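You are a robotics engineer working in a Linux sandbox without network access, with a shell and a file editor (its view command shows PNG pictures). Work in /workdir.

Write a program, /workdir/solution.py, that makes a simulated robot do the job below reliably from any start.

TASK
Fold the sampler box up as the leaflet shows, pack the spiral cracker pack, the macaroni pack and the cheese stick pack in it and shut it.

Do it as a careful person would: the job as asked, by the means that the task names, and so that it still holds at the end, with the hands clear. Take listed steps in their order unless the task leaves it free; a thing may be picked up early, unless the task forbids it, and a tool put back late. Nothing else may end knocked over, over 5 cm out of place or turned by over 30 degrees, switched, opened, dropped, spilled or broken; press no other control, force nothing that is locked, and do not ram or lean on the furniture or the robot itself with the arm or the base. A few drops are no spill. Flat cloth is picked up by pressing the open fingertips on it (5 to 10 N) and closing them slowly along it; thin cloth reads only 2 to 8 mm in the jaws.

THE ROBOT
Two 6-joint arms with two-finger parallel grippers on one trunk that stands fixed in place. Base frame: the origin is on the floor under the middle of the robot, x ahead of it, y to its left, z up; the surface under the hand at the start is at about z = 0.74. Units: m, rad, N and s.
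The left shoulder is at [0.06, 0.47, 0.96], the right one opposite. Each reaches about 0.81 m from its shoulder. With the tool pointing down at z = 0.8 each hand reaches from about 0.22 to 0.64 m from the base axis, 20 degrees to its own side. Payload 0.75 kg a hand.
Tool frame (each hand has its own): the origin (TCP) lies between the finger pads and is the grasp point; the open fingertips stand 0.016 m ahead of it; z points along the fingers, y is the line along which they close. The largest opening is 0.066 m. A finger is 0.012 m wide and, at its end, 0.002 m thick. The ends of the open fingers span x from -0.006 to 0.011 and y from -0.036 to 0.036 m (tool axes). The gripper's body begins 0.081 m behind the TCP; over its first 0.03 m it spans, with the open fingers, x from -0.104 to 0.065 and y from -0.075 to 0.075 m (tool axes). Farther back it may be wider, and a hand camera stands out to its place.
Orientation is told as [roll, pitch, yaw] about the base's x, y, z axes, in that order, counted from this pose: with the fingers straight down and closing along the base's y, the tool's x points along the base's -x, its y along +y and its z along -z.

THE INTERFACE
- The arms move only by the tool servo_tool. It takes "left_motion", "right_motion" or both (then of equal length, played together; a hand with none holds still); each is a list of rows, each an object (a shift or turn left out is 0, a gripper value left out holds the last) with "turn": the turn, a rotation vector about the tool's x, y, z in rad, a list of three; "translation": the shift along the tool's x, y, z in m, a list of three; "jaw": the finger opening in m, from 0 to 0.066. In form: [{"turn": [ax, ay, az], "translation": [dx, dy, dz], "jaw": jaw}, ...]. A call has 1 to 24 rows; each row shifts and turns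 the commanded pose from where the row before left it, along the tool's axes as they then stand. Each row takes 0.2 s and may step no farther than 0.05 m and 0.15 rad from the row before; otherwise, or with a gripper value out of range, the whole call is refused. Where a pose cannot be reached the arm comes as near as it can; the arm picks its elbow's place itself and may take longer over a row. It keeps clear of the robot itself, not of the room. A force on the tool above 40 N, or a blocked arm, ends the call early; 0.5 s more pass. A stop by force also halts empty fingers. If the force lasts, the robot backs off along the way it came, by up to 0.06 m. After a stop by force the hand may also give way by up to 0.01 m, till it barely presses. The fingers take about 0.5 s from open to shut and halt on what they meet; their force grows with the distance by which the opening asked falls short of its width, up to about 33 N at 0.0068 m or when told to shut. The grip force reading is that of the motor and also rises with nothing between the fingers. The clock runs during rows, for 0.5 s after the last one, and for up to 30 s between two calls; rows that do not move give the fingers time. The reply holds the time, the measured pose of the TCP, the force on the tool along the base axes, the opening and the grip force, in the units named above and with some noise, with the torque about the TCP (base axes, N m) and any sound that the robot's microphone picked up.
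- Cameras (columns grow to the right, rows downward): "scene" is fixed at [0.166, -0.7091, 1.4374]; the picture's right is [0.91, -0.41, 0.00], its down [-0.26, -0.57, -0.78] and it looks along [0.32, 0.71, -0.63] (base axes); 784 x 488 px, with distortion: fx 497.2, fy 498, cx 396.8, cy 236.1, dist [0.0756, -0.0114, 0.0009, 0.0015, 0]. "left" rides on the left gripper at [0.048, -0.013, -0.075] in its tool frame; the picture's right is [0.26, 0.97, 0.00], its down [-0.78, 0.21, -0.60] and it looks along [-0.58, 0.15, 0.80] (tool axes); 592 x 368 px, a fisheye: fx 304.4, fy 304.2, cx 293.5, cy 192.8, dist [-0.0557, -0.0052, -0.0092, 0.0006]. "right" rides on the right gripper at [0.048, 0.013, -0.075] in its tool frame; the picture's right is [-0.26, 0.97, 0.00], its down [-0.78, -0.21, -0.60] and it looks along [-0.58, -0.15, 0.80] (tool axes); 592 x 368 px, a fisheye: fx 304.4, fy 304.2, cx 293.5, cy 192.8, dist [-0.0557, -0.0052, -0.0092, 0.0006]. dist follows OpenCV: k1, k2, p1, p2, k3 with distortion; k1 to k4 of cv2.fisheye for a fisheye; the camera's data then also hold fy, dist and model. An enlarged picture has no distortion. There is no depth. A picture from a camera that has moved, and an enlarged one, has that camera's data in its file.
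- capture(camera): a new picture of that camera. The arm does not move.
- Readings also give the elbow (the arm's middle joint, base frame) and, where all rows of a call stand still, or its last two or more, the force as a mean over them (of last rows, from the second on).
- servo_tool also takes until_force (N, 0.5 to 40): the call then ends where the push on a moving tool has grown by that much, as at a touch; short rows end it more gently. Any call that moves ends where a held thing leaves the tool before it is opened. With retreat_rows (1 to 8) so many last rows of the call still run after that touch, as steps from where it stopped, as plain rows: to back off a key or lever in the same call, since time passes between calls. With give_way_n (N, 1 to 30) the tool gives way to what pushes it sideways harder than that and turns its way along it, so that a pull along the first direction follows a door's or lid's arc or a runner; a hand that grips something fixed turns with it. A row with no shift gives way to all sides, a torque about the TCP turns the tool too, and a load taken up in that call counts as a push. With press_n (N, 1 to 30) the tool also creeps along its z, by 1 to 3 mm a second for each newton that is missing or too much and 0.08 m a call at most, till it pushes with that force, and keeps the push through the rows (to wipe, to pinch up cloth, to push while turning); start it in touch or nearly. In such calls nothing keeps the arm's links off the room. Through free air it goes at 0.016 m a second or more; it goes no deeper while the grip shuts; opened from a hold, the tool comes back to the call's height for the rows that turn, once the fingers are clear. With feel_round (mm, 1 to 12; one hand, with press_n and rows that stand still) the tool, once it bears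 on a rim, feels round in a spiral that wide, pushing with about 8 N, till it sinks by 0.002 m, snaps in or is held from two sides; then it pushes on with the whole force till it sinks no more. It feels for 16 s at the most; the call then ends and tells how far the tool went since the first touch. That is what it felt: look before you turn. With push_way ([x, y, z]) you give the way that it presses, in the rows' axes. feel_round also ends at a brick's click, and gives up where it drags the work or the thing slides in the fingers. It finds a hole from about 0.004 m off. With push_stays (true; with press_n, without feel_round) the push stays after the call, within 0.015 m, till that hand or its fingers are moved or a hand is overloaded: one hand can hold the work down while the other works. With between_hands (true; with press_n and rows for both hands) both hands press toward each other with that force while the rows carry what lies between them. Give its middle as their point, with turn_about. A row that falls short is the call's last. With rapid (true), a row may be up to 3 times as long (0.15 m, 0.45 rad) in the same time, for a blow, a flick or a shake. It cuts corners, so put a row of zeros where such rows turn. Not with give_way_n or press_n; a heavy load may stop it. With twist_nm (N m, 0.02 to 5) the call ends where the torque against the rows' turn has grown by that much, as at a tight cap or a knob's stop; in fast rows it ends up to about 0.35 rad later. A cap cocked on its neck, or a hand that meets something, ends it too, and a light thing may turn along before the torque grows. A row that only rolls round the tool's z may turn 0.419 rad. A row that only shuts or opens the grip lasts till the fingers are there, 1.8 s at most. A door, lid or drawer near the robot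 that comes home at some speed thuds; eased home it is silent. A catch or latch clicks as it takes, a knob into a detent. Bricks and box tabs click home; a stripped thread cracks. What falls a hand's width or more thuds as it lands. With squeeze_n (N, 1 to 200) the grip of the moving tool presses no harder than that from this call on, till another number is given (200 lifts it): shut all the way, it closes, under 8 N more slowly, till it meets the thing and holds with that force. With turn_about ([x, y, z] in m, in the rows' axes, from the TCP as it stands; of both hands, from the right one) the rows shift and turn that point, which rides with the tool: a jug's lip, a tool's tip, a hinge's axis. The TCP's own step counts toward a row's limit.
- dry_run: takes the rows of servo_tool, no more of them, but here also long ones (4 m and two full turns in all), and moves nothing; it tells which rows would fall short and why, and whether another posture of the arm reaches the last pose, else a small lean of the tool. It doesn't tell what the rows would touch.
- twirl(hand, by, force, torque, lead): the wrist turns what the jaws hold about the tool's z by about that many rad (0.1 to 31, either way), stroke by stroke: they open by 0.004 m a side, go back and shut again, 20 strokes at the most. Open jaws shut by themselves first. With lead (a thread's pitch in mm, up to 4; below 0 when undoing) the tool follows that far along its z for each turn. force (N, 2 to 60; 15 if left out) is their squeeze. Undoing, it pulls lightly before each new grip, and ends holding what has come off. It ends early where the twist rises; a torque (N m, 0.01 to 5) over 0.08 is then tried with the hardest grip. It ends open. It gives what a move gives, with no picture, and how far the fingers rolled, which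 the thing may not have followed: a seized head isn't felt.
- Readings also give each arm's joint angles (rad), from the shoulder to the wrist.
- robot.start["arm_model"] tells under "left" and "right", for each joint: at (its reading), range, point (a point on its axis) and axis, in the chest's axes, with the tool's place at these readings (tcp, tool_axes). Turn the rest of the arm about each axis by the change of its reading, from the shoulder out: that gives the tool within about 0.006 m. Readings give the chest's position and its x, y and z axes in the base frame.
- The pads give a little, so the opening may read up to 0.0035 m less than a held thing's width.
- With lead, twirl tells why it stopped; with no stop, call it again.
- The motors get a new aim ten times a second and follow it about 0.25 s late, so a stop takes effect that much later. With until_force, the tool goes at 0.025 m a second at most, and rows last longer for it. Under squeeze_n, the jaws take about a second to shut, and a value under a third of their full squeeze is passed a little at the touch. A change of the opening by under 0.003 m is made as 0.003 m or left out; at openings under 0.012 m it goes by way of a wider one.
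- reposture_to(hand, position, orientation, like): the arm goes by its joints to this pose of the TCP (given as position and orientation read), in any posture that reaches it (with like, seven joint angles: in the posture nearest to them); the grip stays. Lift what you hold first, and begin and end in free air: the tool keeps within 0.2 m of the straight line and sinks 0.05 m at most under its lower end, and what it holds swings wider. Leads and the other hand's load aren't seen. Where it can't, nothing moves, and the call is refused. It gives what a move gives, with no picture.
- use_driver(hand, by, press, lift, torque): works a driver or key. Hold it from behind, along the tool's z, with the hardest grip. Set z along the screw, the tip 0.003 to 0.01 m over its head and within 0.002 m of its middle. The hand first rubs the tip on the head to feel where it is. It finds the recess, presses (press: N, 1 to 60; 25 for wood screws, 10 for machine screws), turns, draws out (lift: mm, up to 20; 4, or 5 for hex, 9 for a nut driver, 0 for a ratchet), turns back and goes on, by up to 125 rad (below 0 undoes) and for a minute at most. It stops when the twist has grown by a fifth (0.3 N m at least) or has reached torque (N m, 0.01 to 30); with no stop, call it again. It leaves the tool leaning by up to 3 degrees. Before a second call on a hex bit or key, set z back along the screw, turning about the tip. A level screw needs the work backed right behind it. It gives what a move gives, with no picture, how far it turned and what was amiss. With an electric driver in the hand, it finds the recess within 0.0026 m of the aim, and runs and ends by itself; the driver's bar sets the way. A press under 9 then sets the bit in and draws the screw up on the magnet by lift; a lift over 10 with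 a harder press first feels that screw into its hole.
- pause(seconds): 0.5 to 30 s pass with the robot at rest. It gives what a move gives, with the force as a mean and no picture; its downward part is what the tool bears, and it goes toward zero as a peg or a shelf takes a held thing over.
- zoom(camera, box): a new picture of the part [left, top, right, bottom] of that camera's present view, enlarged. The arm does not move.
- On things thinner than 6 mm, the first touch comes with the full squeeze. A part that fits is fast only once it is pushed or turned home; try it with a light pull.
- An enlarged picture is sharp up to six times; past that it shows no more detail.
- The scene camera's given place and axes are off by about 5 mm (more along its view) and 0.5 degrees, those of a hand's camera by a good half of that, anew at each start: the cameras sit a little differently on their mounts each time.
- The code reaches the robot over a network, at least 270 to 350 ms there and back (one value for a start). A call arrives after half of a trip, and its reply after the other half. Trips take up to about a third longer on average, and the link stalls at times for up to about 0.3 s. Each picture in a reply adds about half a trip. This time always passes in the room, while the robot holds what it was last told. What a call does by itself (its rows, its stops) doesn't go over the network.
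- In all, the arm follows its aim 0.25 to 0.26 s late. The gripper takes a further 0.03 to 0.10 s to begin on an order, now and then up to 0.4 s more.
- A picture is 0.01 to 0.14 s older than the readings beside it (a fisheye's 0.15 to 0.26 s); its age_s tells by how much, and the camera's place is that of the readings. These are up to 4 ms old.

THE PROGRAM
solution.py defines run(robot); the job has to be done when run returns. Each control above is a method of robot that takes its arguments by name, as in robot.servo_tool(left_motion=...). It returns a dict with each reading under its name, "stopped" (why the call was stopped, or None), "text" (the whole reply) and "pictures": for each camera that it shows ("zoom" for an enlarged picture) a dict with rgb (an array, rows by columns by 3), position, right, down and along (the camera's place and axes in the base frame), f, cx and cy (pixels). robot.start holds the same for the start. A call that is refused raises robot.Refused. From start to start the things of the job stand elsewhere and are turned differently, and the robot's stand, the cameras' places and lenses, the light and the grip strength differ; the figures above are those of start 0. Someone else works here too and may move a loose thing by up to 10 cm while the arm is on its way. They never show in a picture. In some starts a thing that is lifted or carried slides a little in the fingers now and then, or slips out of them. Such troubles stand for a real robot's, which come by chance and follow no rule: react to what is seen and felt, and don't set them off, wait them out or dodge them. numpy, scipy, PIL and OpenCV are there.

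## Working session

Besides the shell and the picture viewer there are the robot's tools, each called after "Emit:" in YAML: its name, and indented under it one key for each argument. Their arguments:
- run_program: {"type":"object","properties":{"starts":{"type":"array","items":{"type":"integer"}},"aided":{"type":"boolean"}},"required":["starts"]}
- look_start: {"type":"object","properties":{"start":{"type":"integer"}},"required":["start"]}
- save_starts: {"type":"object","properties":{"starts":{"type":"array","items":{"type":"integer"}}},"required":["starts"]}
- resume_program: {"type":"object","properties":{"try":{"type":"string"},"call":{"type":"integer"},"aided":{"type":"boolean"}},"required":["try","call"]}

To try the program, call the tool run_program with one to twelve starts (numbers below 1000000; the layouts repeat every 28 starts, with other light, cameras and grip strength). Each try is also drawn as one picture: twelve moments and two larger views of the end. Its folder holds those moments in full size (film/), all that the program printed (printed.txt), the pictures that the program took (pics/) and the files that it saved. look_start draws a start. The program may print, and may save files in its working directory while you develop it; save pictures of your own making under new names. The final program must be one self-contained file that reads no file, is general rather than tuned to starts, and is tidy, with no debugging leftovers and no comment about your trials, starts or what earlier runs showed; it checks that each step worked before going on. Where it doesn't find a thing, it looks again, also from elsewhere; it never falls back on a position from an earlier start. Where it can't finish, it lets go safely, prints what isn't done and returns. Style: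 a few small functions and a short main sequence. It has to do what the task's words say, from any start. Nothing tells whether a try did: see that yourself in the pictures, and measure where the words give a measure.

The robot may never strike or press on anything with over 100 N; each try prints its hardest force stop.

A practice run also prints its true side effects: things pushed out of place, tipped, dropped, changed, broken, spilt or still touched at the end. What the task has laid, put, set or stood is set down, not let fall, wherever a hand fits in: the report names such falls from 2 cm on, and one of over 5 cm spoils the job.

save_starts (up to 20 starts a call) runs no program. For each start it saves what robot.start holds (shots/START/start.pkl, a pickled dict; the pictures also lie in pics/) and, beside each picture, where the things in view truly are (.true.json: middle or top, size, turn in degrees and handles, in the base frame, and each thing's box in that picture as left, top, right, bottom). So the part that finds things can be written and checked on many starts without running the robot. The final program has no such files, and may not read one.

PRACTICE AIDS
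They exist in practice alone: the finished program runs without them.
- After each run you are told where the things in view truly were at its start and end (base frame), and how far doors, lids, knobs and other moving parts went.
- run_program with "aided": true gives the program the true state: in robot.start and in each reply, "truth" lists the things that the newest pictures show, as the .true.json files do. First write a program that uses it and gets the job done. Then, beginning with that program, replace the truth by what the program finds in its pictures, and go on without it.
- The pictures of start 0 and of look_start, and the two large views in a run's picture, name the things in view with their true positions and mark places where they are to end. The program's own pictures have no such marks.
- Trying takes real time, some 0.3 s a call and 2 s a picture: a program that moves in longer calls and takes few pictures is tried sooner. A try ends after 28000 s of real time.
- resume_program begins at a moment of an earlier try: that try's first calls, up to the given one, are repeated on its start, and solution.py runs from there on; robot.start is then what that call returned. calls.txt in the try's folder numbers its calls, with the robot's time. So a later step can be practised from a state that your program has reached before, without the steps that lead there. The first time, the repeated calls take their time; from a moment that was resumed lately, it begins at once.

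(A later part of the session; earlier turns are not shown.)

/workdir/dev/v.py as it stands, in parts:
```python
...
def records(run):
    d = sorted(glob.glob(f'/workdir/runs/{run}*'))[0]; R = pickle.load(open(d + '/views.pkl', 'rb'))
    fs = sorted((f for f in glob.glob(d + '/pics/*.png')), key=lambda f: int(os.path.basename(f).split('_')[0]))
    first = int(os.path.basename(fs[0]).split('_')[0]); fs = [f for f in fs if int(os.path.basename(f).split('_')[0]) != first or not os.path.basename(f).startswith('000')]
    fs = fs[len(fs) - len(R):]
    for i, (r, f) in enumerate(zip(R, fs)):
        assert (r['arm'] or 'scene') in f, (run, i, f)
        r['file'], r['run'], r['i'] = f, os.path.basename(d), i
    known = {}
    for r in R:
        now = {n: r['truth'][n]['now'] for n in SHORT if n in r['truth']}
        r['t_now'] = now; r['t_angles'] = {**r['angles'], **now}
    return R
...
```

Emit:
run_program:
  starts: [196,197,198,199,200,201,202,203,204,205,206,207]
  aided: false

```text
start 196: the program ran to its end; ended at 1232 s after 551 calls; force stops 0; side effects: none; picture: runs/077_start196/film.png
truly, at the start (base frame, m): sampler box middle [0.502, 0.015, 0.741], turned 178.0 degrees; spiral cracker pack middle [0.637, 0.355, 0.754], turned -7.0 degrees; sampler box inside top [0.502, 0.014, 0.743], turned 178.0 degrees; macaroni pack middle [0.499, 0.334, 0.754], turned 33.0 degrees; cheese stick pack middle [0.508, -0.405, 0.754], turned -83.0 degrees; sampler box right back ear middle [0.387, -0.088, 0.741], turned to 0.0 degrees (shut 90.0, open 0.0); sampler box right side middle [0.39, 0.018, 0.741], turned to 0.0 degrees (shut 90.0, open 0.0); sampler box right lid wing middle [0.395, -0.194, 0.741], turned to 0.0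 degrees (shut 90.0, open 0.0); sampler box back wall middle [0.499, -0.092, 0.741], turned to -0.0 degrees (shut 90.0, open 0.0); sampler box lid middle [0.496, -0.194, 0.741], turned to 0.0 degrees (shut 90.0, open 0.0); sampler box right front ear middle [0.393, 0.126, 0.741], turned to -0.0 degrees (shut 90.0, open 0.0); sampler box leaflet middle [0.689, -0.097, 0.89], turned -91.0 degrees; sampler box lid flap middle [0.494, -0.291, 0.741], turned to 0.0 degrees (shut 90.0, open 0.0); sampler box front wall middle [0.505, 0.123, 0.741], turned to -0.0 degrees (shut 90.0, open 0.0); sampler box left back ear middle [0.611, -0.094, 0.741], turned to 0.0 degrees (shut 90.0, open 0.0); sampler box left lid wing middle [0.598, -0.2, 0.741], turned to 0.0 degrees (shut 90.0, open 0.0)
truly, at the end (base frame, m): sampler box inside top [0.402, 0.032, 0.743], turned -179.0 degrees; sampler box wall top middle [0.4, 0.112, 0.792], turned to 93.0 degrees (shut 90.0, open 0.0); sampler box front wall middle [0.4, 0.115, 0.767], turned to 89.5 degrees (shut 90.0, open 0.0); sampler box inner wall middle [0.4, 0.108, 0.767], turned to 86.2 degrees (shut 90.0, open 0.0); sampler box lid flap middle [0.4, 0.103, 0.769], turned to 86.4 degrees (shut 90.0, open 0.0); sampler box right back ear middle [0.346, -0.046, 0.767], turned to 89.8 degrees (shut 90.0, open 0.0)
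truly, parts that move: sampler box right back ear turns from 90 (shut) to 0 (open) degrees: 0 at the start, -75.4 to 155 on the way, 89.8 at the end; sampler box right side turns from 90 (shut) to 0 (open) degrees: 0 at the start, 0 to 160 on the way, 90.2 at the end; sampler box right lid wing turns from 90 (shut) to 0 (open) degrees: 0 at the start, 0 to 172 on the way, 95.4 at the end; sampler box back wall turns from 90 (shut) to 0 (open) degrees: -0 at the start, -6.1 to 90.5 on the way, 87.6 at the end; sampler box lid turns from 90 (shut) to 0 (open) degrees: 0 at the start, -1.8 to 93.3 on the way, 93.3 at the end; sampler box right front ear turns from 90 (shut) to 0 (open) degrees: -0 at the start, -75.5 to 156.9 on the way, 89.6 at the end; sampler box lid flap turns from 90 (shut) to 0 (open) degrees: 0 at the start, 0 to 116.8 on the way, 86.4 at the end; sampler box front wall turns from 90 (shut) to 0 (open) degrees: -0 at the start, -6.4 to 90.6 on the way, 89.5 at the end
The box is folded, packed and shut.

start 197: the program ran to its end; ended at 1388 s after 638 calls; force stops 0; side effects: none; picture: runs/077_start197/film.png
truly, at the start (base frame, m): sampler box middle [0.476, 0.129, 0.741], turned 164.0 degrees; spiral cracker pack middle [0.59, 0.436, 0.754], turned -40.0 degrees; sampler box inside top [0.476, 0.127, 0.743], turned 164.0 degrees; macaroni pack middle [0.68, 0.304, 0.754], turned 14.0 degrees; cheese stick pack middle [0.411, -0.349, 0.754], turned 105.0 degrees; sampler box right lid wing middle [0.321, -0.048, 0.741], turned to 0.0 degrees (shut 90.0, open 0.0); sampler box lid middle [0.42, -0.073, 0.741], turned to 0.0 degrees (shut 90.0, open 0.0); sampler box lid flap middle [0.394, -0.166, 0.741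], turned to 0.0 degrees (shut 90.0, open 0.0); sampler box right back ear middle [0.339, 0.056, 0.741], turned to 0.0 degrees (shut 90.0, open 0.0); sampler box right front ear middle [0.397, 0.263, 0.741], turned to -0.0 degrees (shut 90.0, open 0.0); sampler box inner wall middle [0.52, 0.288, 0.741], turned to -0.0 degrees (shut 90.0, open 0.0); sampler box back wall middle [0.447, 0.026, 0.741], turned to -0.0 degrees (shut 90.0, open 0.0); sampler box wall top middle [0.513, 0.26, 0.741], turned to -0.0 degrees (shut 90.0, open 0.0); sampler box front wall middle [0.505, 0.232, 0.741], turned to -0.0 degrees (shut 90.0, open 0.0); sampler box left lid wing middle [0.517, -0.103, 0.741], turned to 0.0 degrees (shut 90.0, open 0.0); sampler box left back ear middle [0.555, -0.004, 0.741], turned to 0.0 degrees (shut 90.0, open 0.0)
truly, at the end (base frame, m): sampler box inside top [0.41, 0.021, 0.743], turned -180.0 degrees; sampler box wall top middle [0.41, 0.101, 0.792], turned to 91.7 degrees (shut 90.0, open 0.0); sampler box front wall middle [0.41, 0.104, 0.767], turned to 89.5 degrees (shut 90.0, open 0.0); sampler box inner wall middle [0.41, 0.097, 0.767], turned to 87.6 degrees (shut 90.0, open 0.0); sampler box lid flap middle [0.41, 0.093, 0.771], turned to 86.9 degrees (shut 90.0, open 0.0); sampler box back wall middle [0.411, -0.06, 0.767], turned to 87.5 degrees (shut 90.0, open 0.0)
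truly, parts that move: sampler box right lid wing turns from 90 (shut) to 0 (open) degrees: 0 at the start, 0 to 172 on the way, 96.4 at the end; sampler box lid turns from 90 (shut) to 0 (open) degrees: 0 at the start, -1.6 to 92.7 on the way, 92.7 at the end; sampler box lid flap turns from 90 (shut) to 0 (open) degrees: 0 at the start, 0 to 98.3 on the way, 86.9 at the end; sampler box right back ear turns from 90 (shut) to 0 (open) degrees: 0 at the start, -77.1 to 155.7 on the way, 89.5 at the end; sampler box right front ear turns from 90 (shut) to 0 (open) degrees: -0 at the start, -77.2 to 158.1 on the way, 89.6 at the end; sampler box inner wall turns from 90 (shut) to 0 (open) degrees: -0 at the start, -0 to 130.4 on the way, 87.6 at the end; sampler box back wall turns from 90 (shut) to 0 (open) degrees: -0 at the start, -4.7 to 90.6 on the way, 87.5 at the end; sampler box wall top turns from 90 (shut) to 0 (open) degrees: -0 at the start, -0.8 to 94.9 on the way, 91.7 at the end
The box is folded, packed and shut.

start 198: the program ran to its end; ended at 1203 s after 542 calls; force stops 0; side effects: none; picture: runs/077_start198/film.png
truly, at the start (base frame, m): sampler box middle [0.416, 0.107, 0.741], turned 174.0 degrees; spiral cracker pack middle [0.521, 0.359, 0.754], turned 42.0 degrees; sampler box inside top [0.416, 0.105, 0.743], turned 174.0 degrees; macaroni pack middle [0.348, 0.376, 0.754], turned 84.0 degrees; cheese stick pack middle [0.416, -0.406, 0.754], turned 28.0 degrees; sampler box inner wall middle [0.434, 0.27, 0.741], turned to -0.0 degrees (shut 90.0, open 0.0); sampler box wall top middle [0.431, 0.242, 0.741], turned to -0.0 degrees (shut 90.0, open 0.0); sampler box front wall middle [0.428, 0.213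, 0.741], turned to -0.0 degrees (shut 90.0, open 0.0); sampler box right front ear middle [0.316, 0.226, 0.741], turned to -0.0 degrees (shut 90.0, open 0.0); sampler box right lid wing middle [0.292, -0.093, 0.741], turned to 0.0 degrees (shut 90.0, open 0.0); sampler box left front ear middle [0.539, 0.201, 0.741], turned to -0.0 degrees (shut 90.0, open 0.0); sampler box right back ear middle [0.293, 0.013, 0.741], turned to 0.0 degrees (shut 90.0, open 0.0); sampler box lid middle [0.393, -0.101, 0.741], turned to 0.0 degrees (shut 90.0, open 0.0); sampler box right side middle [0.304, 0.119, 0.741], turned to 0.0 degrees (shut 90.0, open 0.0); sampler box back wall middle [0.404, 0.0, 0.741], turned to -0.0 degrees (shut 90.0, open 0.0); sampler box lid flap middle [0.383, -0.198, 0.741], turned to 0.0 degrees (shut 90.0, open 0.0)
truly, at the end (base frame, m): sampler box inside top [0.413, 0.033, 0.743], turned -180.0 degrees; sampler box wall top middle [0.412, 0.114, 0.792], turned to 91.3 degrees (shut 90.0, open 0.0); sampler box front wall middle [0.412, 0.117, 0.767], turned to 89.5 degrees (shut 90.0, open 0.0); sampler box inner wall middle [0.412, 0.11, 0.767], turned to 88.4 degrees (shut 90.0, open 0.0); sampler box lid flap middle [0.413, 0.106, 0.768], turned to 85.5 degrees (shut 90.0, open 0.0)
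truly, parts that move: sampler box inner wall turns from 90 (shut) to 0 (open) degrees: -0 at the start, -0 to 134.4 on the way, 88.4 at the end; sampler box wall top turns from 90 (shut) to 0 (open) degrees: -0 at the start, -0.3 to 94.9 on the way, 91.3 at the end; sampler box front wall turns from 90 (shut) to 0 (open) degrees: -0 at the start, -10.3 to 90.6 on the way, 89.5 at the end; sampler box right front ear turns from 90 (shut) to 0 (open) degrees: -0 at the start, -75.5 to 158 on the way, 89.6 at the end; sampler box right lid wing turns from 90 (shut) to 0 (open) degrees: 0 at the start, 0 to 172 on the way, 96.6 at the end; sampler box left front ear turns from 90 (shut) to 0 (open) degrees: -0 at the start, -78.2 to 157.4 on the way, 89.6 at the end; sampler box right back ear turns from 90 (shut) to 0 (open) degrees: 0 at the start, -75.5 to 159 on the way, 89.5 at the end; sampler box lid turns from 90 (shut) to 0 (open) degrees: 0 at the start, -1 to 93.7 on the way, 93.7 at the end
The box is folded, packed and shut.

start 199: the program ran to its end; ended at 1292 s after 600 calls; force stops 0; side effects: none; picture: runs/077_start199/film.png
truly, at the start (base frame, m): sampler box middle [0.459, 0.007, 0.741], turned 175.0 degrees; spiral cracker pack middle [0.48, 0.269, 0.754], turned 117.0 degrees; sampler box inside top [0.459, 0.005, 0.743], turned 175.0 degrees; macaroni pack middle [0.611, 0.24, 0.754], turned 41.0 degrees; cheese stick pack middle [0.573, -0.493, 0.754], turned -37.0 degrees; sampler box right front ear middle [0.357, 0.124, 0.741], turned to -0.0 degrees (shut 90.0, open 0.0); sampler box right side middle [0.347, 0.017, 0.741], turned to 0.0 degrees (shut 90.0, open 0.0); sampler box front wall middle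 [0.469, 0.114, 0.741], turned to -0.0 degrees (shut 90.0, open 0.0); sampler box wall top middle [0.471, 0.142, 0.741], turned to -0.0 degrees (shut 90.0, open 0.0); sampler box inner wall middle [0.474, 0.171, 0.741], turned to -0.0 degrees (shut 90.0, open 0.0); sampler box right back ear middle [0.338, -0.09, 0.741], turned to 0.0 degrees (shut 90.0, open 0.0); sampler box right lid wing middle [0.339, -0.196, 0.741], turned to 0.0 degrees (shut 90.0, open 0.0); sampler box left front ear middle [0.58, 0.104, 0.741], turned to -0.0 degrees (shut 90.0, open 0.0); sampler box back wall middle [0.45, -0.1, 0.741], turned to -0.0 degrees (shut 90.0, open 0.0); sampler box lid middle [0.44, -0.202, 0.741], turned to 0.0 degrees (shut 90.0, open 0.0); sampler box left side middle [0.571, -0.003, 0.741], turned to 0.0 degrees (shut 90.0, open 0.0)
truly, at the end (base frame, m): sampler box middle [0.4, 0.027, 0.741], turned 178.0 degrees; sampler box inside top [0.399, 0.025, 0.743], turned 178.0 degrees; sampler box wall top middle [0.402, 0.105, 0.792], turned to 91.7 degrees (shut 90.0, open 0.0); sampler box front wall middle [0.402, 0.109, 0.767], turned to 89.5 degrees (shut 90.0, open 0.0); sampler box inner wall middle [0.402, 0.102, 0.767], turned to 87.5 degrees (shut 90.0, open 0.0); sampler box lid flap middle [0.401, 0.097, 0.77], turned to 86.9 degrees (shut 90.0, open 0.0)
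truly, parts that move: sampler box right front ear turns from 90 (shut) to 0 (open) degrees: -0 at the start, -77.4 to 156.5 on the way, 89.6 at the end; sampler box right side turns from 90 (shut) to 0 (open) degrees: 0 at the start, 0 to 160.6 on the way, 91.4 at the end; sampler box front wall turns from 90 (shut) to 0 (open) degrees: -0 at the start, -6.8 to 90.6 on the way, 89.5 at the end; sampler box wall top turns from 90 (shut) to 0 (open) degrees: -0 at the start, -0.5 to 93.7 on the way, 91.7 at the end; sampler box inner wall turns from 90 (shut) to 0 (open) degrees: -0 at the start, -0 to 134.8 on the way, 87.5 at the end; sampler box right back ear turns from 90 (shut) to 0 (open) degrees: 0 at the start, -77.4 to 157.6 on the way, 90.5 at the end; sampler box right lid wing turns from 90 (shut) to 0 (open) degrees: 0 at the start, 0 to 172 on the way, 96.5 at the end; sampler box left front ear turns from 90 (shut) to 0 (open) degrees: -0 at the start, -77.9 to 155.5 on the way, 89.6 at the end
The box is folded, packed and shut.

start 200: the program ran to its end; ended at 1348 s after 596 calls; force stops 0; side effects: none; picture: runs/077_start200/film.png
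truly, at the start (base frame, m): sampler box middle [0.445, 0.183, 0.741], turned -164.0 degrees; spiral cracker pack middle [0.666, 0.355, 0.754], turned -43.0 degrees; sampler box inside top [0.446, 0.182, 0.743], turned -164.0 degrees; macaroni pack middle [0.415, 0.472, 0.754], turned -105.0 degrees; sampler box inner wall middle [0.4, 0.342, 0.741], turned to -0.0 degrees (shut 90.0, open 0.0); sampler box wall top middle [0.408, 0.314, 0.741], turned to -0.0 degrees (shut 90.0, open 0.0); sampler box left front ear middle [0.524, 0.317, 0.741], turned to -0.0 degrees (shut 90.0, open 0.0); sampler box front wall middle [0.416, 0.287, 0.741], turned to -0.0 degrees (shut 90.0, open 0.0); sampler box right lid wing middle [0.406, -0.049, 0.741], turned to 0.0 degrees (shut 90.0, open 0.0); sampler box right back ear middle [0.367, 0.05, 0.741], turned to 0.0 degrees (shut 90.0, open 0.0); sampler box lid middle [0.502, -0.018, 0.741], turned to 0.0 degrees (shut 90.0, open 0.0); sampler box left side middle [0.553, 0.214, 0.741], turned to 0.0 degrees (shut 90.0, open 0.0); sampler box back wall middle [0.475, 0.08, 0.741], turned to -0.0 degrees (shut 90.0, open 0.0); sampler box right front ear middle [0.308, 0.256, 0.741], turned to -0.0 degrees (shut 90.0, open 0.0); sampler box right side middle [0.337, 0.153, 0.741], turned to 0.0 degrees (shut 90.0, open 0.0); sampler box lid flap middle [0.529, -0.112, 0.741], turned to 0.0 degrees (shut 90.0, open 0.0)
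truly, at the end (base frame, m): sampler box inside top [0.413, 0.022, 0.743], turned -179.0 degrees; sampler box wall top middle [0.412, 0.102, 0.792], turned to 91.2 degrees (shut 90.0, open 0.0); sampler box front wall middle [0.412, 0.106, 0.767], turned to 89.5 degrees (shut 90.0, open 0.0); sampler box inner wall middle [0.412, 0.099, 0.767], turned to 88.0 degrees (shut 90.0, open 0.0); sampler box lid flap middle [0.412, 0.094, 0.772], turned to 87.3 degrees (shut 90.0, open 0.0)
truly, parts that move: sampler box inner wall turns from 90 (shut) to 0 (open) degrees: -0 at the start, -0 to 133 on the way, 88 at the end; sampler box wall top turns from 90 (shut) to 0 (open) degrees: -0 at the start, -0.9 to 94 on the way, 91.2 at the end; sampler box left front ear turns from 90 (shut) to 0 (open) degrees: -0 at the start, -78.5 to 157.5 on the way, 89.6 at the end; sampler box front wall turns from 90 (shut) to 0 (open) degrees: -0 at the start, -6.9 to 90.7 on the way, 89.5 at the end; sampler box right lid wing turns from 90 (shut) to 0 (open) degrees: 0 at the start, 0 to 172 on the way, 96.9 at the end; sampler box right back ear turns from 90 (shut) to 0 (open) degrees: 0 at the start, -75.8 to 156.6 on the way, 89.5 at the end; sampler box lid turns from 90 (shut) to 0 (open) degrees: 0 at the start, -1.2 to 92.3 on the way, 92.3 at the end; sampler box left side turns from 90 (shut) to 0 (open) degrees: 0 at the start, 0 to 160.9 on the way, 91.4 at the end
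The box is folded, packed and shut.

start 201: the program ran to its end; ended at 1320 s after 624 calls; force stops 0; side effects: none; picture: runs/077_start201/film.png
truly, at the start (base frame, m): sampler box middle [0.452, 0.142, 0.741], turned 174.0 degrees; spiral cracker pack middle [0.49, 0.548, 0.754], turned 75.0 degrees; sampler box inside top [0.452, 0.141, 0.743], turned 174.0 degrees; macaroni pack middle [0.518, 0.401, 0.754], turned -160.0 degrees; cheese stick pack middle [0.518, -0.262, 0.754], turned -4.0 degrees; sampler box right back ear middle [0.33, 0.047, 0.741], turned to 0.0 degrees (shut 90.0, open 0.0); sampler box right lid wing middle [0.33, -0.059, 0.741], turned to 0.0 degrees (shut 90.0, open 0.0); sampler box right side middle [0.34, 0.154, 0.741], turned to 0.0 degrees (shut 90.0, open 0.0); sampler box back wall middle [0.441, 0.036, 0.741], turned to -0.0 degrees (shut 90.0, open 0.0); sampler box lid middle [0.431, -0.066, 0.741], turned to 0.0 degrees (shut 90.0, open 0.0); sampler box lid flap middle [0.421, -0.163, 0.741], turned to 0.0 degrees (shut 90.0, open 0.0); sampler box right front ear middle [0.351, 0.26, 0.741], turned to -0.0 degrees (shut 90.0, open 0.0); sampler box wall top middle [0.465, 0.278, 0.741], turned to -0.0 degrees (shut 90.0, open 0.0); sampler box inner wall middle [0.468, 0.306, 0.741], turned to -0.0 degrees (shut 90.0, open 0.0); sampler box front wall middle [0.462, 0.249, 0.741], turned to -0.0 degrees (shut 90.0, open 0.0); sampler box left lid wing middle [0.532, -0.079, 0.741], turned to 0.0 degrees (shut 90.0, open 0.0)
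truly, at the end (base frame, m): sampler box inside top [0.398, 0.027, 0.743], turned -180.0 degrees; sampler box wall top middle [0.398, 0.107, 0.792], turned to 91.3 degrees (shut 90.0, open 0.0); sampler box front wall middle [0.398, 0.111, 0.767], turned to 89.5 degrees (shut 90.0, open 0.0); sampler box inner wall middle [0.398, 0.104, 0.767], turned to 87.9 degrees (shut 90.0, open 0.0); sampler box lid flap middle [0.398, 0.099, 0.769], turned to 86.4 degrees (shut 90.0, open 0.0)
truly, parts that move: sampler box right back ear turns from 90 (shut) to 0 (open) degrees: 0 at the start, -76.3 to 158 on the way, 90.5 at the end; sampler box right lid wing turns from 90 (shut) to 0 (open) degrees: 0 at the start, 0 to 172 on the way, 96.4 at the end; sampler box right side turns from 90 (shut) to 0 (open) degrees: 0 at the start, 0 to 160.3 on the way, 91.5 at the end; sampler box back wall turns from 90 (shut) to 0 (open) degrees: -0 at the start, -6.1 to 90.6 on the way, 87.7 at the end; sampler box lid turns from 90 (shut) to 0 (open) degrees: 0 at the start, -2.5 to 93.4 on the way, 93.4 at the end; sampler box lid flap turns from 90 (shut) to 0 (open) degrees: 0 at the start, 0 to 106.6 on the way, 86.4 at the end; sampler box right front ear turns from 90 (shut) to 0 (open) degrees: -0 at the start, -76.4 to 158.2 on the way, 89.6 at the end; sampler box wall top turns from 90 (shut) to 0 (open) degrees: -0 at the start, -0.7 to 94.6 on the way, 91.3 at the end
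The box is folded, packed and shut.

start 202: the program ran to its end; ended at 1365 s after 594 calls; force stops 0; side effects: none; picture: runs/077_start202/film.png
truly, at the start (base frame, m): sampler box middle [0.385, 0.039, 0.741], turned 160.0 degrees; spiral cracker pack middle [0.582, 0.267, 0.754], turned -46.0 degrees; sampler box inside top [0.385, 0.037, 0.743], turned 160.0 degrees; macaroni pack middle [0.48, 0.376, 0.754], turned 177.0 degrees; cheese stick pack middle [0.398, -0.479, 0.754], turned 118.0 degrees; sampler box right back ear middle [0.243, -0.022, 0.741], turned to 0.0 degrees (shut 90.0, open 0.0); sampler box back wall middle [0.348, -0.062, 0.741], turned to -0.0 degrees (shut 90.0, open 0.0); sampler box right lid wing middle [0.216, -0.125, 0.741], turned to 0.0 degrees (shut 90.0, open 0.0); sampler box lid middle [0.312, -0.157, 0.741], turned to -0.0 degrees (shut 90.0, open 0.0); sampler box right front ear middle [0.318, 0.179, 0.741], turned to -0.0 degrees (shut 90.0, open 0.0); sampler box right side middle [0.28, 0.078, 0.741], turned to -0.0 degrees (shut 90.0, open 0.0); sampler box lid flap middle [0.278, -0.249, 0.741], turned to 0.0 degrees (shut 90.0, open 0.0); sampler box left lid wing middle [0.407, -0.196, 0.741], turned to 0.0 degrees (shut 90.0, open 0.0); sampler box left back ear middle [0.453, -0.1, 0.741], turned to 0.0 degrees (shut 90.0, open 0.0); sampler box front wall middle [0.423, 0.139, 0.741], turned to -0.0 degrees (shut 90.0, open 0.0); sampler box wall top middle [0.433, 0.166, 0.741], turned to -0.0 degrees (shut 90.0, open 0.0)
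truly, at the end (base frame, m): sampler box middle [0.418, 0.032, 0.741], turned 179.0 degrees; sampler box inside top [0.418, 0.03, 0.743], turned 179.0 degrees; sampler box wall top middle [0.419, 0.111, 0.792], turned to 92.2 degrees (shut 90.0, open 0.0); sampler box front wall middle [0.419, 0.114, 0.767], turned to 89.5 degrees (shut 90.0, open 0.0); sampler box inner wall middle [0.419, 0.107, 0.767], turned to 87.0 degrees (shut 90.0, open 0.0); sampler box lid flap middle [0.419, 0.102, 0.77], turned to 86.8 degrees (shut 90.0, open 0.0)
truly, parts that move: sampler box right back ear turns from 90 (shut) to 0 (open) degrees: 0 at the start, -73.1 to 156.6 on the way, 90.9 at the end; sampler box back wall turns from 90 (shut) to 0 (open) degrees: -0 at the start, -5.2 to 90.6 on the way, 87.6 at the end; sampler box right lid wing turns from 90 (shut) to 0 (open) degrees: 0 at the start, 0 to 172 on the way, 96.9 at the end; sampler box lid turns from 90 (shut) to 0 (open) degrees: -0 at the start, -1.3 to 92.9 on the way, 92.9 at the end; sampler box right front ear turns from 90 (shut) to 0 (open) degrees: -0 at the start, -73.1 to 159.5 on the way, 89.6 at the end; sampler box right side turns from 90 (shut) to 0 (open) degrees: -0 at the start, -0 to 159.2 on the way, 91.5 at the end; sampler box lid flap turns from 90 (shut) to 0 (open) degrees: 0 at the start, 0 to 113.4 on the way, 86.8 at the end; sampler box left lid wing turns from 90 (shut) to 0 (open) degrees: 0 at the start, 0 to 172 on the way, 97.2 at the end
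The box is folded, packed and shut.

start 203: the program ran to its end; ended at 1339 s after 624 calls; force stops 0; side effects: none; picture: runs/077_start203/film.png
truly, at the start (base frame, m): sampler box middle [0.344, 0.078, 0.741], turned -167.0 degrees; spiral cracker pack middle [0.472, 0.289, 0.754], turned 16.0 degrees; sampler box inside top [0.344, 0.076, 0.743], turned -167.0 degrees; macaroni pack middle [0.364, 0.372, 0.754], turned -55.0 degrees; cheese stick pack middle [0.377, -0.351, 0.754], turned 70.0 degrees; sampler box back wall middle [0.367, -0.027, 0.741], turned to -0.0 degrees (shut 90.0, open 0.0); sampler box leaflet middle [0.585, -0.039, 0.89], turned -92.0 degrees; sampler box lid middle [0.39, -0.127, 0.741], turned to 0.0 degrees (shut 90.0, open 0.0); sampler box right back ear middle [0.258, -0.051, 0.741], turned to 0.0 degrees (shut 90.0, open 0.0); sampler box left front ear middle [0.43, 0.207, 0.741], turned to -0.0 degrees (shut 90.0, open 0.0); sampler box right lid wing middle [0.291, -0.152, 0.741], turned to 0.0 degrees (shut 90.0, open 0.0); sampler box inner wall middle [0.308, 0.238, 0.741], turned to -0.0 degrees (shut 90.0, open 0.0); sampler box left back ear middle [0.476, -0.002, 0.741], turned to 0.0 degrees (shut 90.0, open 0.0); sampler box wall top middle [0.314, 0.211, 0.741], turned to -0.0 degrees (shut 90.0, open 0.0); sampler box left lid wing middle [0.49, -0.107, 0.741], turned to 0.0 degrees (shut 90.0, open 0.0); sampler box right side middle [0.234, 0.053, 0.741], turned to 0.0 degrees (shut 90.0, open 0.0)
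truly, at the end (base frame, m): sampler box inside top [0.412, 0.034, 0.743], turned 179.0 degrees; sampler box wall top middle [0.413, 0.114, 0.792], turned to 92.5 degrees (shut 90.0, open 0.0); sampler box front wall middle [0.413, 0.117, 0.767], turned to 89.5 degrees (shut 90.0, open 0.0); sampler box inner wall middle [0.413, 0.11, 0.767], turned to 86.7 degrees (shut 90.0, open 0.0); sampler box lid flap middle [0.413, 0.106, 0.765], turned to 84.9 degrees (shut 90.0, open 0.0)
truly, parts that move: sampler box back wall turns from 90 (shut) to 0 (open) degrees: -0 at the start, -5.8 to 90.6 on the way, 87.7 at the end; sampler box lid turns from 90 (shut) to 0 (open) degrees: 0 at the start, -1.5 to 94.8 on the way, 94.8 at the end; sampler box right back ear turns from 90 (shut) to 0 (open) degrees: 0 at the start, -75.7 to 158 on the way, 89.5 at the end; sampler box left front ear turns from 90 (shut) to 0 (open) degrees: -0 at the start, -78.7 to 157.1 on the way, 89.6 at the end; sampler box right lid wing turns from 90 (shut) to 0 (open) degrees: 0 at the start, 0 to 172 on the way, 96.6 at the end; sampler box inner wall turns from 90 (shut) to 0 (open) degrees: -0 at the start, -0 to 131.8 on the way, 86.7 at the end; sampler box left back ear turns from 90 (shut) to 0 (open) degrees: 0 at the start, -78.6 to 157.6 on the way, 93 at the end; sampler box wall top turns from 90 (shut) to 0 (open) degrees: -0 at the start, -0.3 to 95 on the way, 92.5 at the end
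The box is folded, packed and shut.

start 204: the program ran to its end; ended at 1562 s after 707 calls; force stops 4, the hardest at 41 N; side effects: none; picture: runs/077_start204/film.png
truly, at the start (base frame, m): sampler box middle [0.348, 0.094, 0.741], turned 167.0 degrees; spiral cracker pack middle [0.516, 0.351, 0.754], turned -19.0 degrees; sampler box inside top [0.347, 0.093, 0.743], turned 167.0 degrees; macaroni pack middle [0.402, 0.356, 0.754], turned 22.0 degrees; cheese stick pack middle [0.45, -0.382, 0.754], turned -127.0 degrees; sampler box lid middle [0.301, -0.11, 0.741], turned to -0.0 degrees (shut 90.0, open 0.0); sampler box back wall middle [0.324, -0.01, 0.741], turned to -0.0 degrees (shut 90.0, open 0.0); sampler box left lid wing middle [0.399, -0.135, 0.741], turned to 0.0 degrees (shut 90.0, open 0.0); sampler box left back ear middle [0.433, -0.035, 0.741], turned to 0.0 degrees (shut 90.0, open 0.0); sampler box lid flap middle [0.279, -0.205, 0.741], turned to 0.0 degrees (shut 90.0, open 0.0); sampler box right lid wing middle [0.201, -0.09, 0.741], turned to 0.0 degrees (shut 90.0, open 0.0); sampler box right back ear middle [0.215, 0.015, 0.741], turned to 0.0 degrees (shut 90.0, open 0.0); sampler box leaflet middle [0.592, 0.057, 0.89], turned -91.0 degrees; sampler box wall top middle [0.378, 0.227, 0.741], turned to -0.0 degrees (shut 90.0, open 0.0); sampler box front wall middle [0.372, 0.199, 0.741], turned to -0.0 degrees (shut 90.0, open 0.0); sampler box inner wall middle [0.384, 0.255, 0.741], turned to -0.0 degrees (shut 90.0, open 0.0)
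truly, at the end (base frame, m): sampler box inside top [0.405, 0.03, 0.743], turned 179.0 degrees; sampler box wall top middle [0.406, 0.11, 0.792], turned to 92.1 degrees (shut 90.0, open 0.0); sampler box front wall middle [0.406, 0.113, 0.767], turned to 89.5 degrees (shut 90.0, open 0.0); sampler box inner wall middle [0.406, 0.106, 0.767], turned to 87.1 degrees (shut 90.0, open 0.0); sampler box lid flap middle [0.406, 0.102, 0.769], turned to 86.5 degrees (shut 90.0, open 0.0)
truly, parts that move: sampler box lid turns from 90 (shut) to 0 (open) degrees: -0 at the start, -1.2 to 93.2 on the way, 93.2 at the end; sampler box back wall turns from 90 (shut) to 0 (open) degrees: -0 at the start, -3.1 to 90.5 on the way, 87.6 at the end; sampler box left lid wing turns from 90 (shut) to 0 (open) degrees: 0 at the start, 0 to 172 on the way, 96.8 at the end; sampler box left back ear turns from 90 (shut) to 0 (open) degrees: 0 at the start, -78.9 to 159.2 on the way, 94.1 at the end; sampler box lid flap turns from 90 (shut) to 0 (open) degrees: 0 at the start, 0 to 103.8 on the way, 86.5 at the end; sampler box right lid wing turns from 90 (shut) to 0 (open) degrees: 0 at the start, 0 to 172 on the way, 97 at the end; sampler box right back ear turns from 90 (shut) to 0 (open) degrees: 0 at the start, -75.6 to 154.9 on the way, 89.5 at the end; sampler box wall top turns from 90 (shut) to 0 (open) degrees: -0 at the start, -0.8 to 94.9 on the way, 92.1 at the end
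The box is folded, packed and shut.

start 205: the program ran to its end; ended at 1249 s after 574 calls; force stops 0; side effects: none; picture: runs/077_start205/film.png
truly, at the start (base frame, m): sampler box middle [0.387, 0.097, 0.741], turned 165.0 degrees; spiral cracker pack middle [0.551, 0.375, 0.754], turned -70.0 degrees; sampler box inside top [0.387, 0.095, 0.743], turned 165.0 degrees; macaroni pack middle [0.376, 0.387, 0.754], turned -83.0 degrees; cheese stick pack middle [0.485, -0.405, 0.754], turned 74.0 degrees; sampler box inner wall middle [0.429, 0.256, 0.741], turned to -0.0 degrees (shut 90.0, open 0.0); sampler box wall top middle [0.422, 0.228, 0.741], turned to -0.0 degrees (shut 90.0, open 0.0); sampler box front wall middle [0.415, 0.201, 0.741], turned to -0.0 degrees (shut 90.0, open 0.0); sampler box right front ear middle [0.307, 0.23, 0.741], turned to -0.0 degrees (shut 90.0, open 0.0); sampler box right lid wing middle [0.234, -0.082, 0.741], turned to 0.0 degrees (shut 90.0, open 0.0); sampler box lid middle [0.333, -0.105, 0.741], turned to 0.0 degrees (shut 90.0, open 0.0); sampler box right back ear middle [0.251, 0.023, 0.741], turned to 0.0 degrees (shut 90.0, open 0.0); sampler box back wall middle [0.359, -0.007, 0.741], turned to -0.0 degrees (shut 90.0, open 0.0); sampler box left front ear middle [0.523, 0.172, 0.741], turned to -0.0 degrees (shut 90.0, open 0.0); sampler box lid flap middle [0.308, -0.199, 0.741], turned to 0.0 degrees (shut 90.0, open 0.0); sampler box left lid wing middle [0.43, -0.135, 0.741], turned to 0.0 degrees (shut 90.0, open 0.0)
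truly, at the end (base frame, m): sampler box inside top [0.405, 0.027, 0.743], turned 178.0 degrees; sampler box wall top middle [0.408, 0.107, 0.792], turned to 91.9 degrees (shut 90.0, open 0.0); sampler box front wall middle [0.408, 0.11, 0.767], turned to 89.5 degrees (shut 90.0, open 0.0); sampler box inner wall middle [0.408, 0.103, 0.767], turned to 87.3 degrees (shut 90.0, open 0.0); sampler box lid flap middle [0.408, 0.099, 0.771], turned to 87.1 degrees (shut 90.0, open 0.0)
truly, parts that move: sampler box inner wall turns from 90 (shut) to 0 (open) degrees: -0 at the start, -0 to 134.5 on the way, 87.3 at the end; sampler box wall top turns from 90 (shut) to 0 (open) degrees: -0 at the start, -0.4 to 94.5 on the way, 91.9 at the end; sampler box front wall turns from 90 (shut) to 0 (open) degrees: -0 at the start, -3.3 to 90.6 on the way, 89.5 at the end; sampler box right front ear turns from 90 (shut) to 0 (open) degrees: -0 at the start, -76.2 to 157.4 on the way, 89.6 at the end; sampler box right lid wing turns from 90 (shut) to 0 (open) degrees: 0 at the start, 0 to 172 on the way, 96.4 at the end; sampler box lid turns from 90 (shut) to 0 (open) degrees: 0 at the start, -1.2 to 92.6 on the way, 92.6 at the end; sampler box right back ear turns from 90 (shut) to 0 (open) degrees: 0 at the start, -76.2 to 159.2 on the way, 91 at the end; sampler box back wall turns from 90 (shut) to 0 (open) degrees: -0 at the start, -4 to 90.6 on the way, 87.6 at the end
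The box is folded, packed and shut.

start 206: the program ran to its end; ended at 1234 s after 556 calls; force stops 0; side effects: none; picture: runs/077_start206/film.png
truly, at the start (base frame, m): sampler box middle [0.435, 0.093, 0.741], turned -167.0 degrees; spiral cracker pack middle [0.624, 0.341, 0.754], turned -168.0 degrees; sampler box inside top [0.435, 0.091, 0.743], turned -167.0 degrees; macaroni pack middle [0.443, 0.378, 0.754], turned -162.0 degrees; cheese stick pack middle [0.38, -0.331, 0.754], turned 163.0 degrees; sampler box right back ear middle [0.349, -0.036, 0.741], turned to 0.0 degrees (shut 90.0, open 0.0); sampler box right side middle [0.325, 0.068, 0.741], turned to 0.0 degrees (shut 90.0, open 0.0); sampler box back wall middle [0.458, -0.012, 0.741], turned to -0.0 degrees (shut 90.0, open 0.0); sampler box right lid wing middle [0.383, -0.137, 0.741], turned to 0.0 degrees (shut 90.0, open 0.0); sampler box lid middle [0.481, -0.111, 0.741], turned to 0.0 degrees (shut 90.0, open 0.0); sampler box inner wall middle [0.398, 0.253, 0.741], turned to -0.0 degrees (shut 90.0, open 0.0); sampler box right front ear middle [0.301, 0.173, 0.741], turned to -0.0 degrees (shut 90.0, open 0.0); sampler box wall top middle [0.404, 0.226, 0.741], turned to -0.0 degrees (shut 90.0, open 0.0); sampler box left back ear middle [0.568, 0.014, 0.741], turned to 0.0 degrees (shut 90.0, open 0.0); sampler box front wall middle [0.411, 0.197, 0.741], turned to -0.0 degrees (shut 90.0, open 0.0); sampler box lid flap middle [0.503, -0.206, 0.741], turned to 0.0 degrees (shut 90.0, open 0.0)
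truly, at the end (base frame, m): sampler box middle [0.412, 0.035, 0.741], turned -179.0 degrees; sampler box inside top [0.412, 0.033, 0.743], turned -179.0 degrees; sampler box wall top middle [0.41, 0.113, 0.792], turned to 91.8 degrees (shut 90.0, open 0.0); sampler box front wall middle [0.41, 0.117, 0.767], turned to 89.5 degrees (shut 90.0, open 0.0); sampler box inner wall middle [0.41, 0.11, 0.767], turned to 87.4 degrees (shut 90.0, open 0.0); sampler box lid flap middle [0.411, 0.105, 0.771], turned to 87.0 degrees (shut 90.0, open 0.0)
truly, parts that move: sampler box right back ear turns from 90 (shut) to 0 (open) degrees: 0 at the start, -76.7 to 155.8 on the way, 89.5 at the end; sampler box right side turns from 90 (shut) to 0 (open) degrees: 0 at the start, 0 to 160.4 on the way, 91.4 at the end; sampler box back wall turns from 90 (shut) to 0 (open) degrees: -0 at the start, -5.1 to 90.6 on the way, 87.6 at the end; sampler box right lid wing turns from 90 (shut) to 0 (open) degrees: 0 at the start, 0 to 172 on the way, 96.7 at the end; sampler box lid turns from 90 (shut) to 0 (open) degrees: 0 at the start, -1.4 to 92.7 on the way, 92.7 at the end; sampler box inner wall turns from 90 (shut) to 0 (open) degrees: -0 at the start, -0 to 132.5 on the way, 87.4 at the end; sampler box right front ear turns from 90 (shut) to 0 (open) degrees: -0 at the start, -76.7 to 155.4 on the way, 89.6 at the end; sampler box wall top turns from 90 (shut) to 0 (open) degrees: -0 at the start, -0.5 to 94 on the way, 91.8 at the end
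The box is folded, packed and shut.

start 207: the program ran to its end; ended at 1396 s after 608 calls; force stops 0; side effects: none; picture: runs/077_start207/film.png
truly, at the start (base frame, m): sampler box middle [0.332, 0.138, 0.741], turned 166.0 degrees; spiral cracker pack middle [0.491, 0.38, 0.754], turned -154.0 degrees; sampler box inside top [0.331, 0.136, 0.743], turned 166.0 degrees; macaroni pack middle [0.349, 0.496, 0.754], turned -29.0 degrees; cheese stick pack middle [0.324, -0.259, 0.754], turned -139.0 degrees; sampler box back wall middle [0.305, 0.034, 0.741], turned to -0.0 degrees (shut 90.0, open 0.0); sampler box lid middle [0.28, -0.065, 0.741], turned to -0.0 degrees (shut 90.0, open 0.0); sampler box right back ear middle [0.197, 0.062, 0.741], turned to 0.0 degrees (shut 90.0, open 0.0); sampler box right lid wing middle [0.181, -0.043, 0.741], turned to 0.0 degrees (shut 90.0, open 0.0); sampler box left back ear middle [0.414, 0.006, 0.741], turned to 0.0 degrees (shut 90.0, open 0.0); sampler box left lid wing middle [0.378, -0.094, 0.741], turned to 0.0 degrees (shut 90.0, open 0.0); sampler box right side middle [0.223, 0.165, 0.741], turned to -0.0 degrees (shut 90.0, open 0.0); sampler box left side middle [0.441, 0.11, 0.741], turned to -0.0 degrees (shut 90.0, open 0.0); sampler box lid flap middle [0.256, -0.159, 0.741], turned to 0.0 degrees (shut 90.0, open 0.0); sampler box leaflet middle [0.585, 0.047, 0.89], turned -91.0 degrees; sampler box front wall middle [0.359, 0.242, 0.741], turned to -0.0 degrees (shut 90.0, open 0.0)
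truly, at the end (base frame, m): sampler box inside top [0.418, 0.032, 0.743], turned 179.0 degrees; sampler box wall top middle [0.419, 0.112, 0.792], turned to 92.1 degrees (shut 90.0, open 0.0); sampler box front wall middle [0.42, 0.116, 0.767], turned to 89.5 degrees (shut 90.0, open 0.0); sampler box inner wall middle [0.419, 0.109, 0.767], turned to 87.1 degrees (shut 90.0, open 0.0); sampler box lid flap middle [0.419, 0.104, 0.766], turned to 85.3 degrees (shut 90.0, open 0.0)
truly, parts that move: sampler box back wall turns from 90 (shut) to 0 (open) degrees: -0 at the start, -6.9 to 90.6 on the way, 87.7 at the end; sampler box lid turns from 90 (shut) to 0 (open) degrees: -0 at the start, -1.3 to 94.4 on the way, 94.4 at the end; sampler box right back ear turns from 90 (shut) to 0 (open) degrees: 0 at the start, -75.3 to 158.1 on the way, 89.5 at the end; sampler box right lid wing turns from 90 (shut) to 0 (open) degrees: 0 at the start, 0 to 172 on the way, 94.6 at the end; sampler box left back ear turns from 90 (shut) to 0 (open) degrees: 0 at the start, -78.3 to 157.7 on the way, 93.4 at the end; sampler box left lid wing turns from 90 (shut) to 0 (open) degrees: 0 at the start, 0 to 172 on the way, 96.9 at the end; sampler box right side turns from 90 (shut) to 0 (open) degrees: -0 at the start, -0 to 160 on the way, 91.3 at the end; sampler box left side turns from 90 (shut) to 0 (open) degrees: -0 at the start, -0 to 160.9 on the way, 91.4 at the end
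The box is folded, packed and shut.
```

View /workdir/runs/077_start204/film.png

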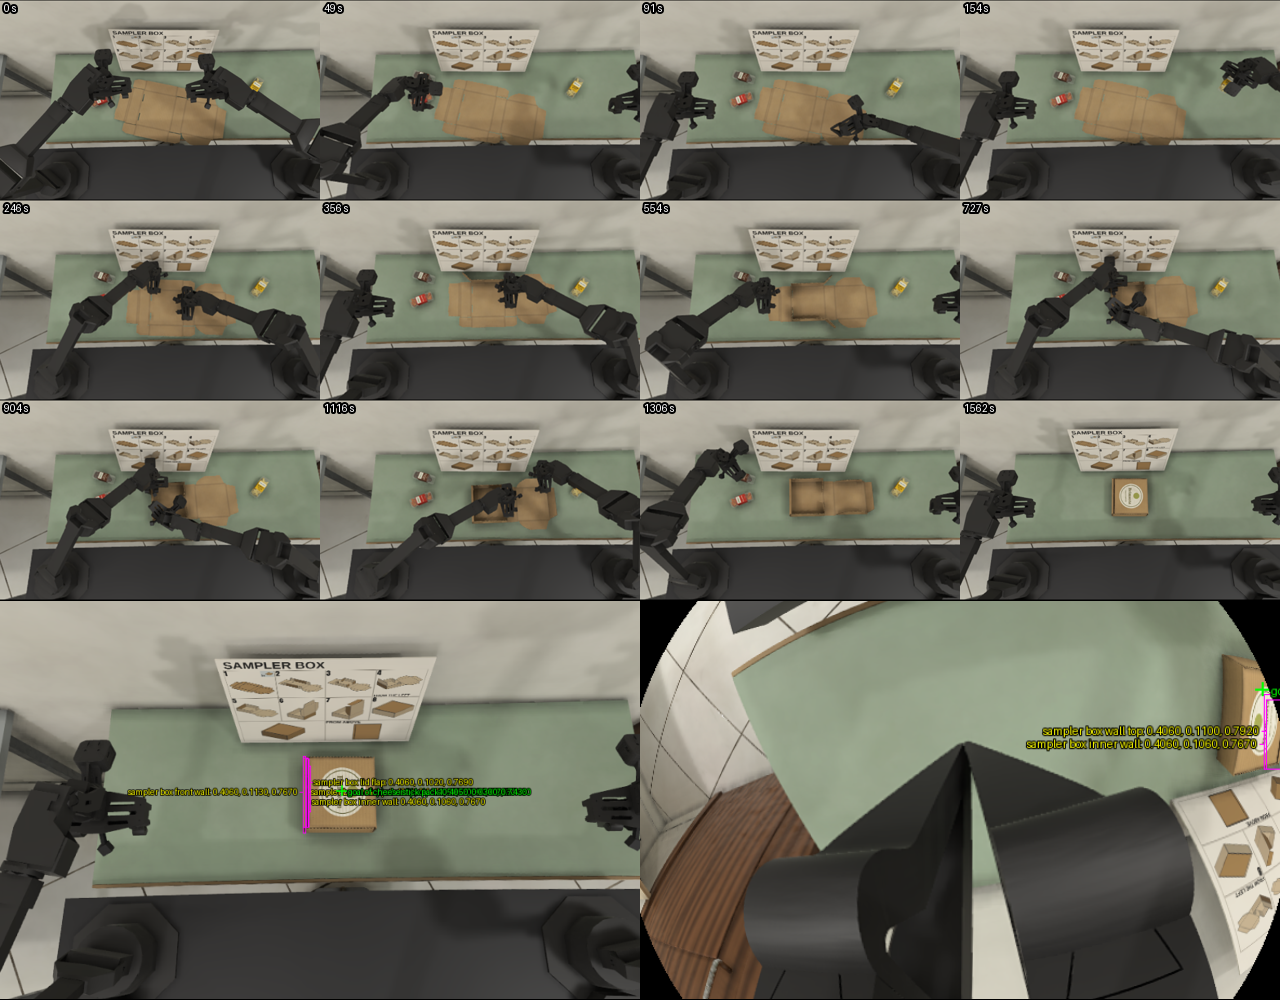

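```bash
cd /workdir; cp solution.py dev/solution_077.py; ls runs/077_start204 runs/077_start204/film; ls runs/077_start204/pics | tail -24; tail -5 runs/077_start204/calls.txt | cut -c1-250; grep -n -i "stop" runs/077_start204/calls.txt | cut -c1-200 | head
```

```text
runs/077_start204:
calls.txt
film
film.png
pics
printed.txt
solution.py

runs/077_start204/film:
00_0s.png
01_49s.png
02_91s.png
03_154s.png
04_246s.png
05_356s.png
06_554s.png
07_727s.png
08_904s.png
09_1116s.png
10_1306s.png
11_1562s.png
688_left.json
688_left.png
690_left.json
690_left.png
694_right.json
694_right.png
697_right.json
697_right.png
702_right.json
702_right.png
707_right.json
707_right.png
716_right.json
716_right.png
721_left.json
721_left.png
723_left.json
723_left.png
730_right.json
730_right.png
741_right.json
741_right.png
765_left.json
765_left.png
703 1552.8 s servo_tool
704 1553.2 s capture
705 1556.4 s servo_tool
706 1557.7 s servo_tool
707 1561.5 s servo_tool
```

```bash
cd /workdir && cat > dev/ends.py <<'E'
# montage: last look into the box after the third pack (right hand camera), and the final film frame
import sys,glob,cv2,numpy as np,json,os
rows=[]
for r in sorted(glob.glob('/workdir/runs/'+sys.argv[1]+'*')):
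    pics=sorted(glob.glob(r+'/pics/*.png'),key=lambda p:int(os.path.basename(p).split('_')[0]))
    best=None
    for p in pics[-14:]:
        im=cv2.imread(p); t=np.log((cv2.blur(im,(3,3)).astype(np.float32)+1)); 
        red=((t[...,2]-t[...,1])>0.95).sum(); yel=((t[...,1]-t[...,0])>1.1).sum()
        s=min(red,yel)
        if best is None or s>best[0]: best=(s,p,im)
    a=cv2.resize(best[2],(296,184),interpolation=cv2.INTER_AREA)
    e=cv2.imread(sorted(glob.glob(r+'/film/*.png'))[-1]); h,w=e.shape[:2]
    e=cv2.resize(e[int(h*.1):int(h*.8)],(int(184*w/(h*.7)),184),interpolation=cv2.INTER_AREA)
    cv2.putText(a,r.split('start')[1],(4,18),0,0.6,(0,255,255),2)
    rows.append(np.hstack([a,e]))
while len(rows)%2: rows.append(rows[0]*0)
cv2.imwrite('/workdir/pics/ends_%s.png'%sys.argv[1],np.vstack([np.hstack(rows[i:i+2]) for i in range(0,len(rows),2)]))
E
python3 dev/ends.py 077
```

```text
(no output)
```

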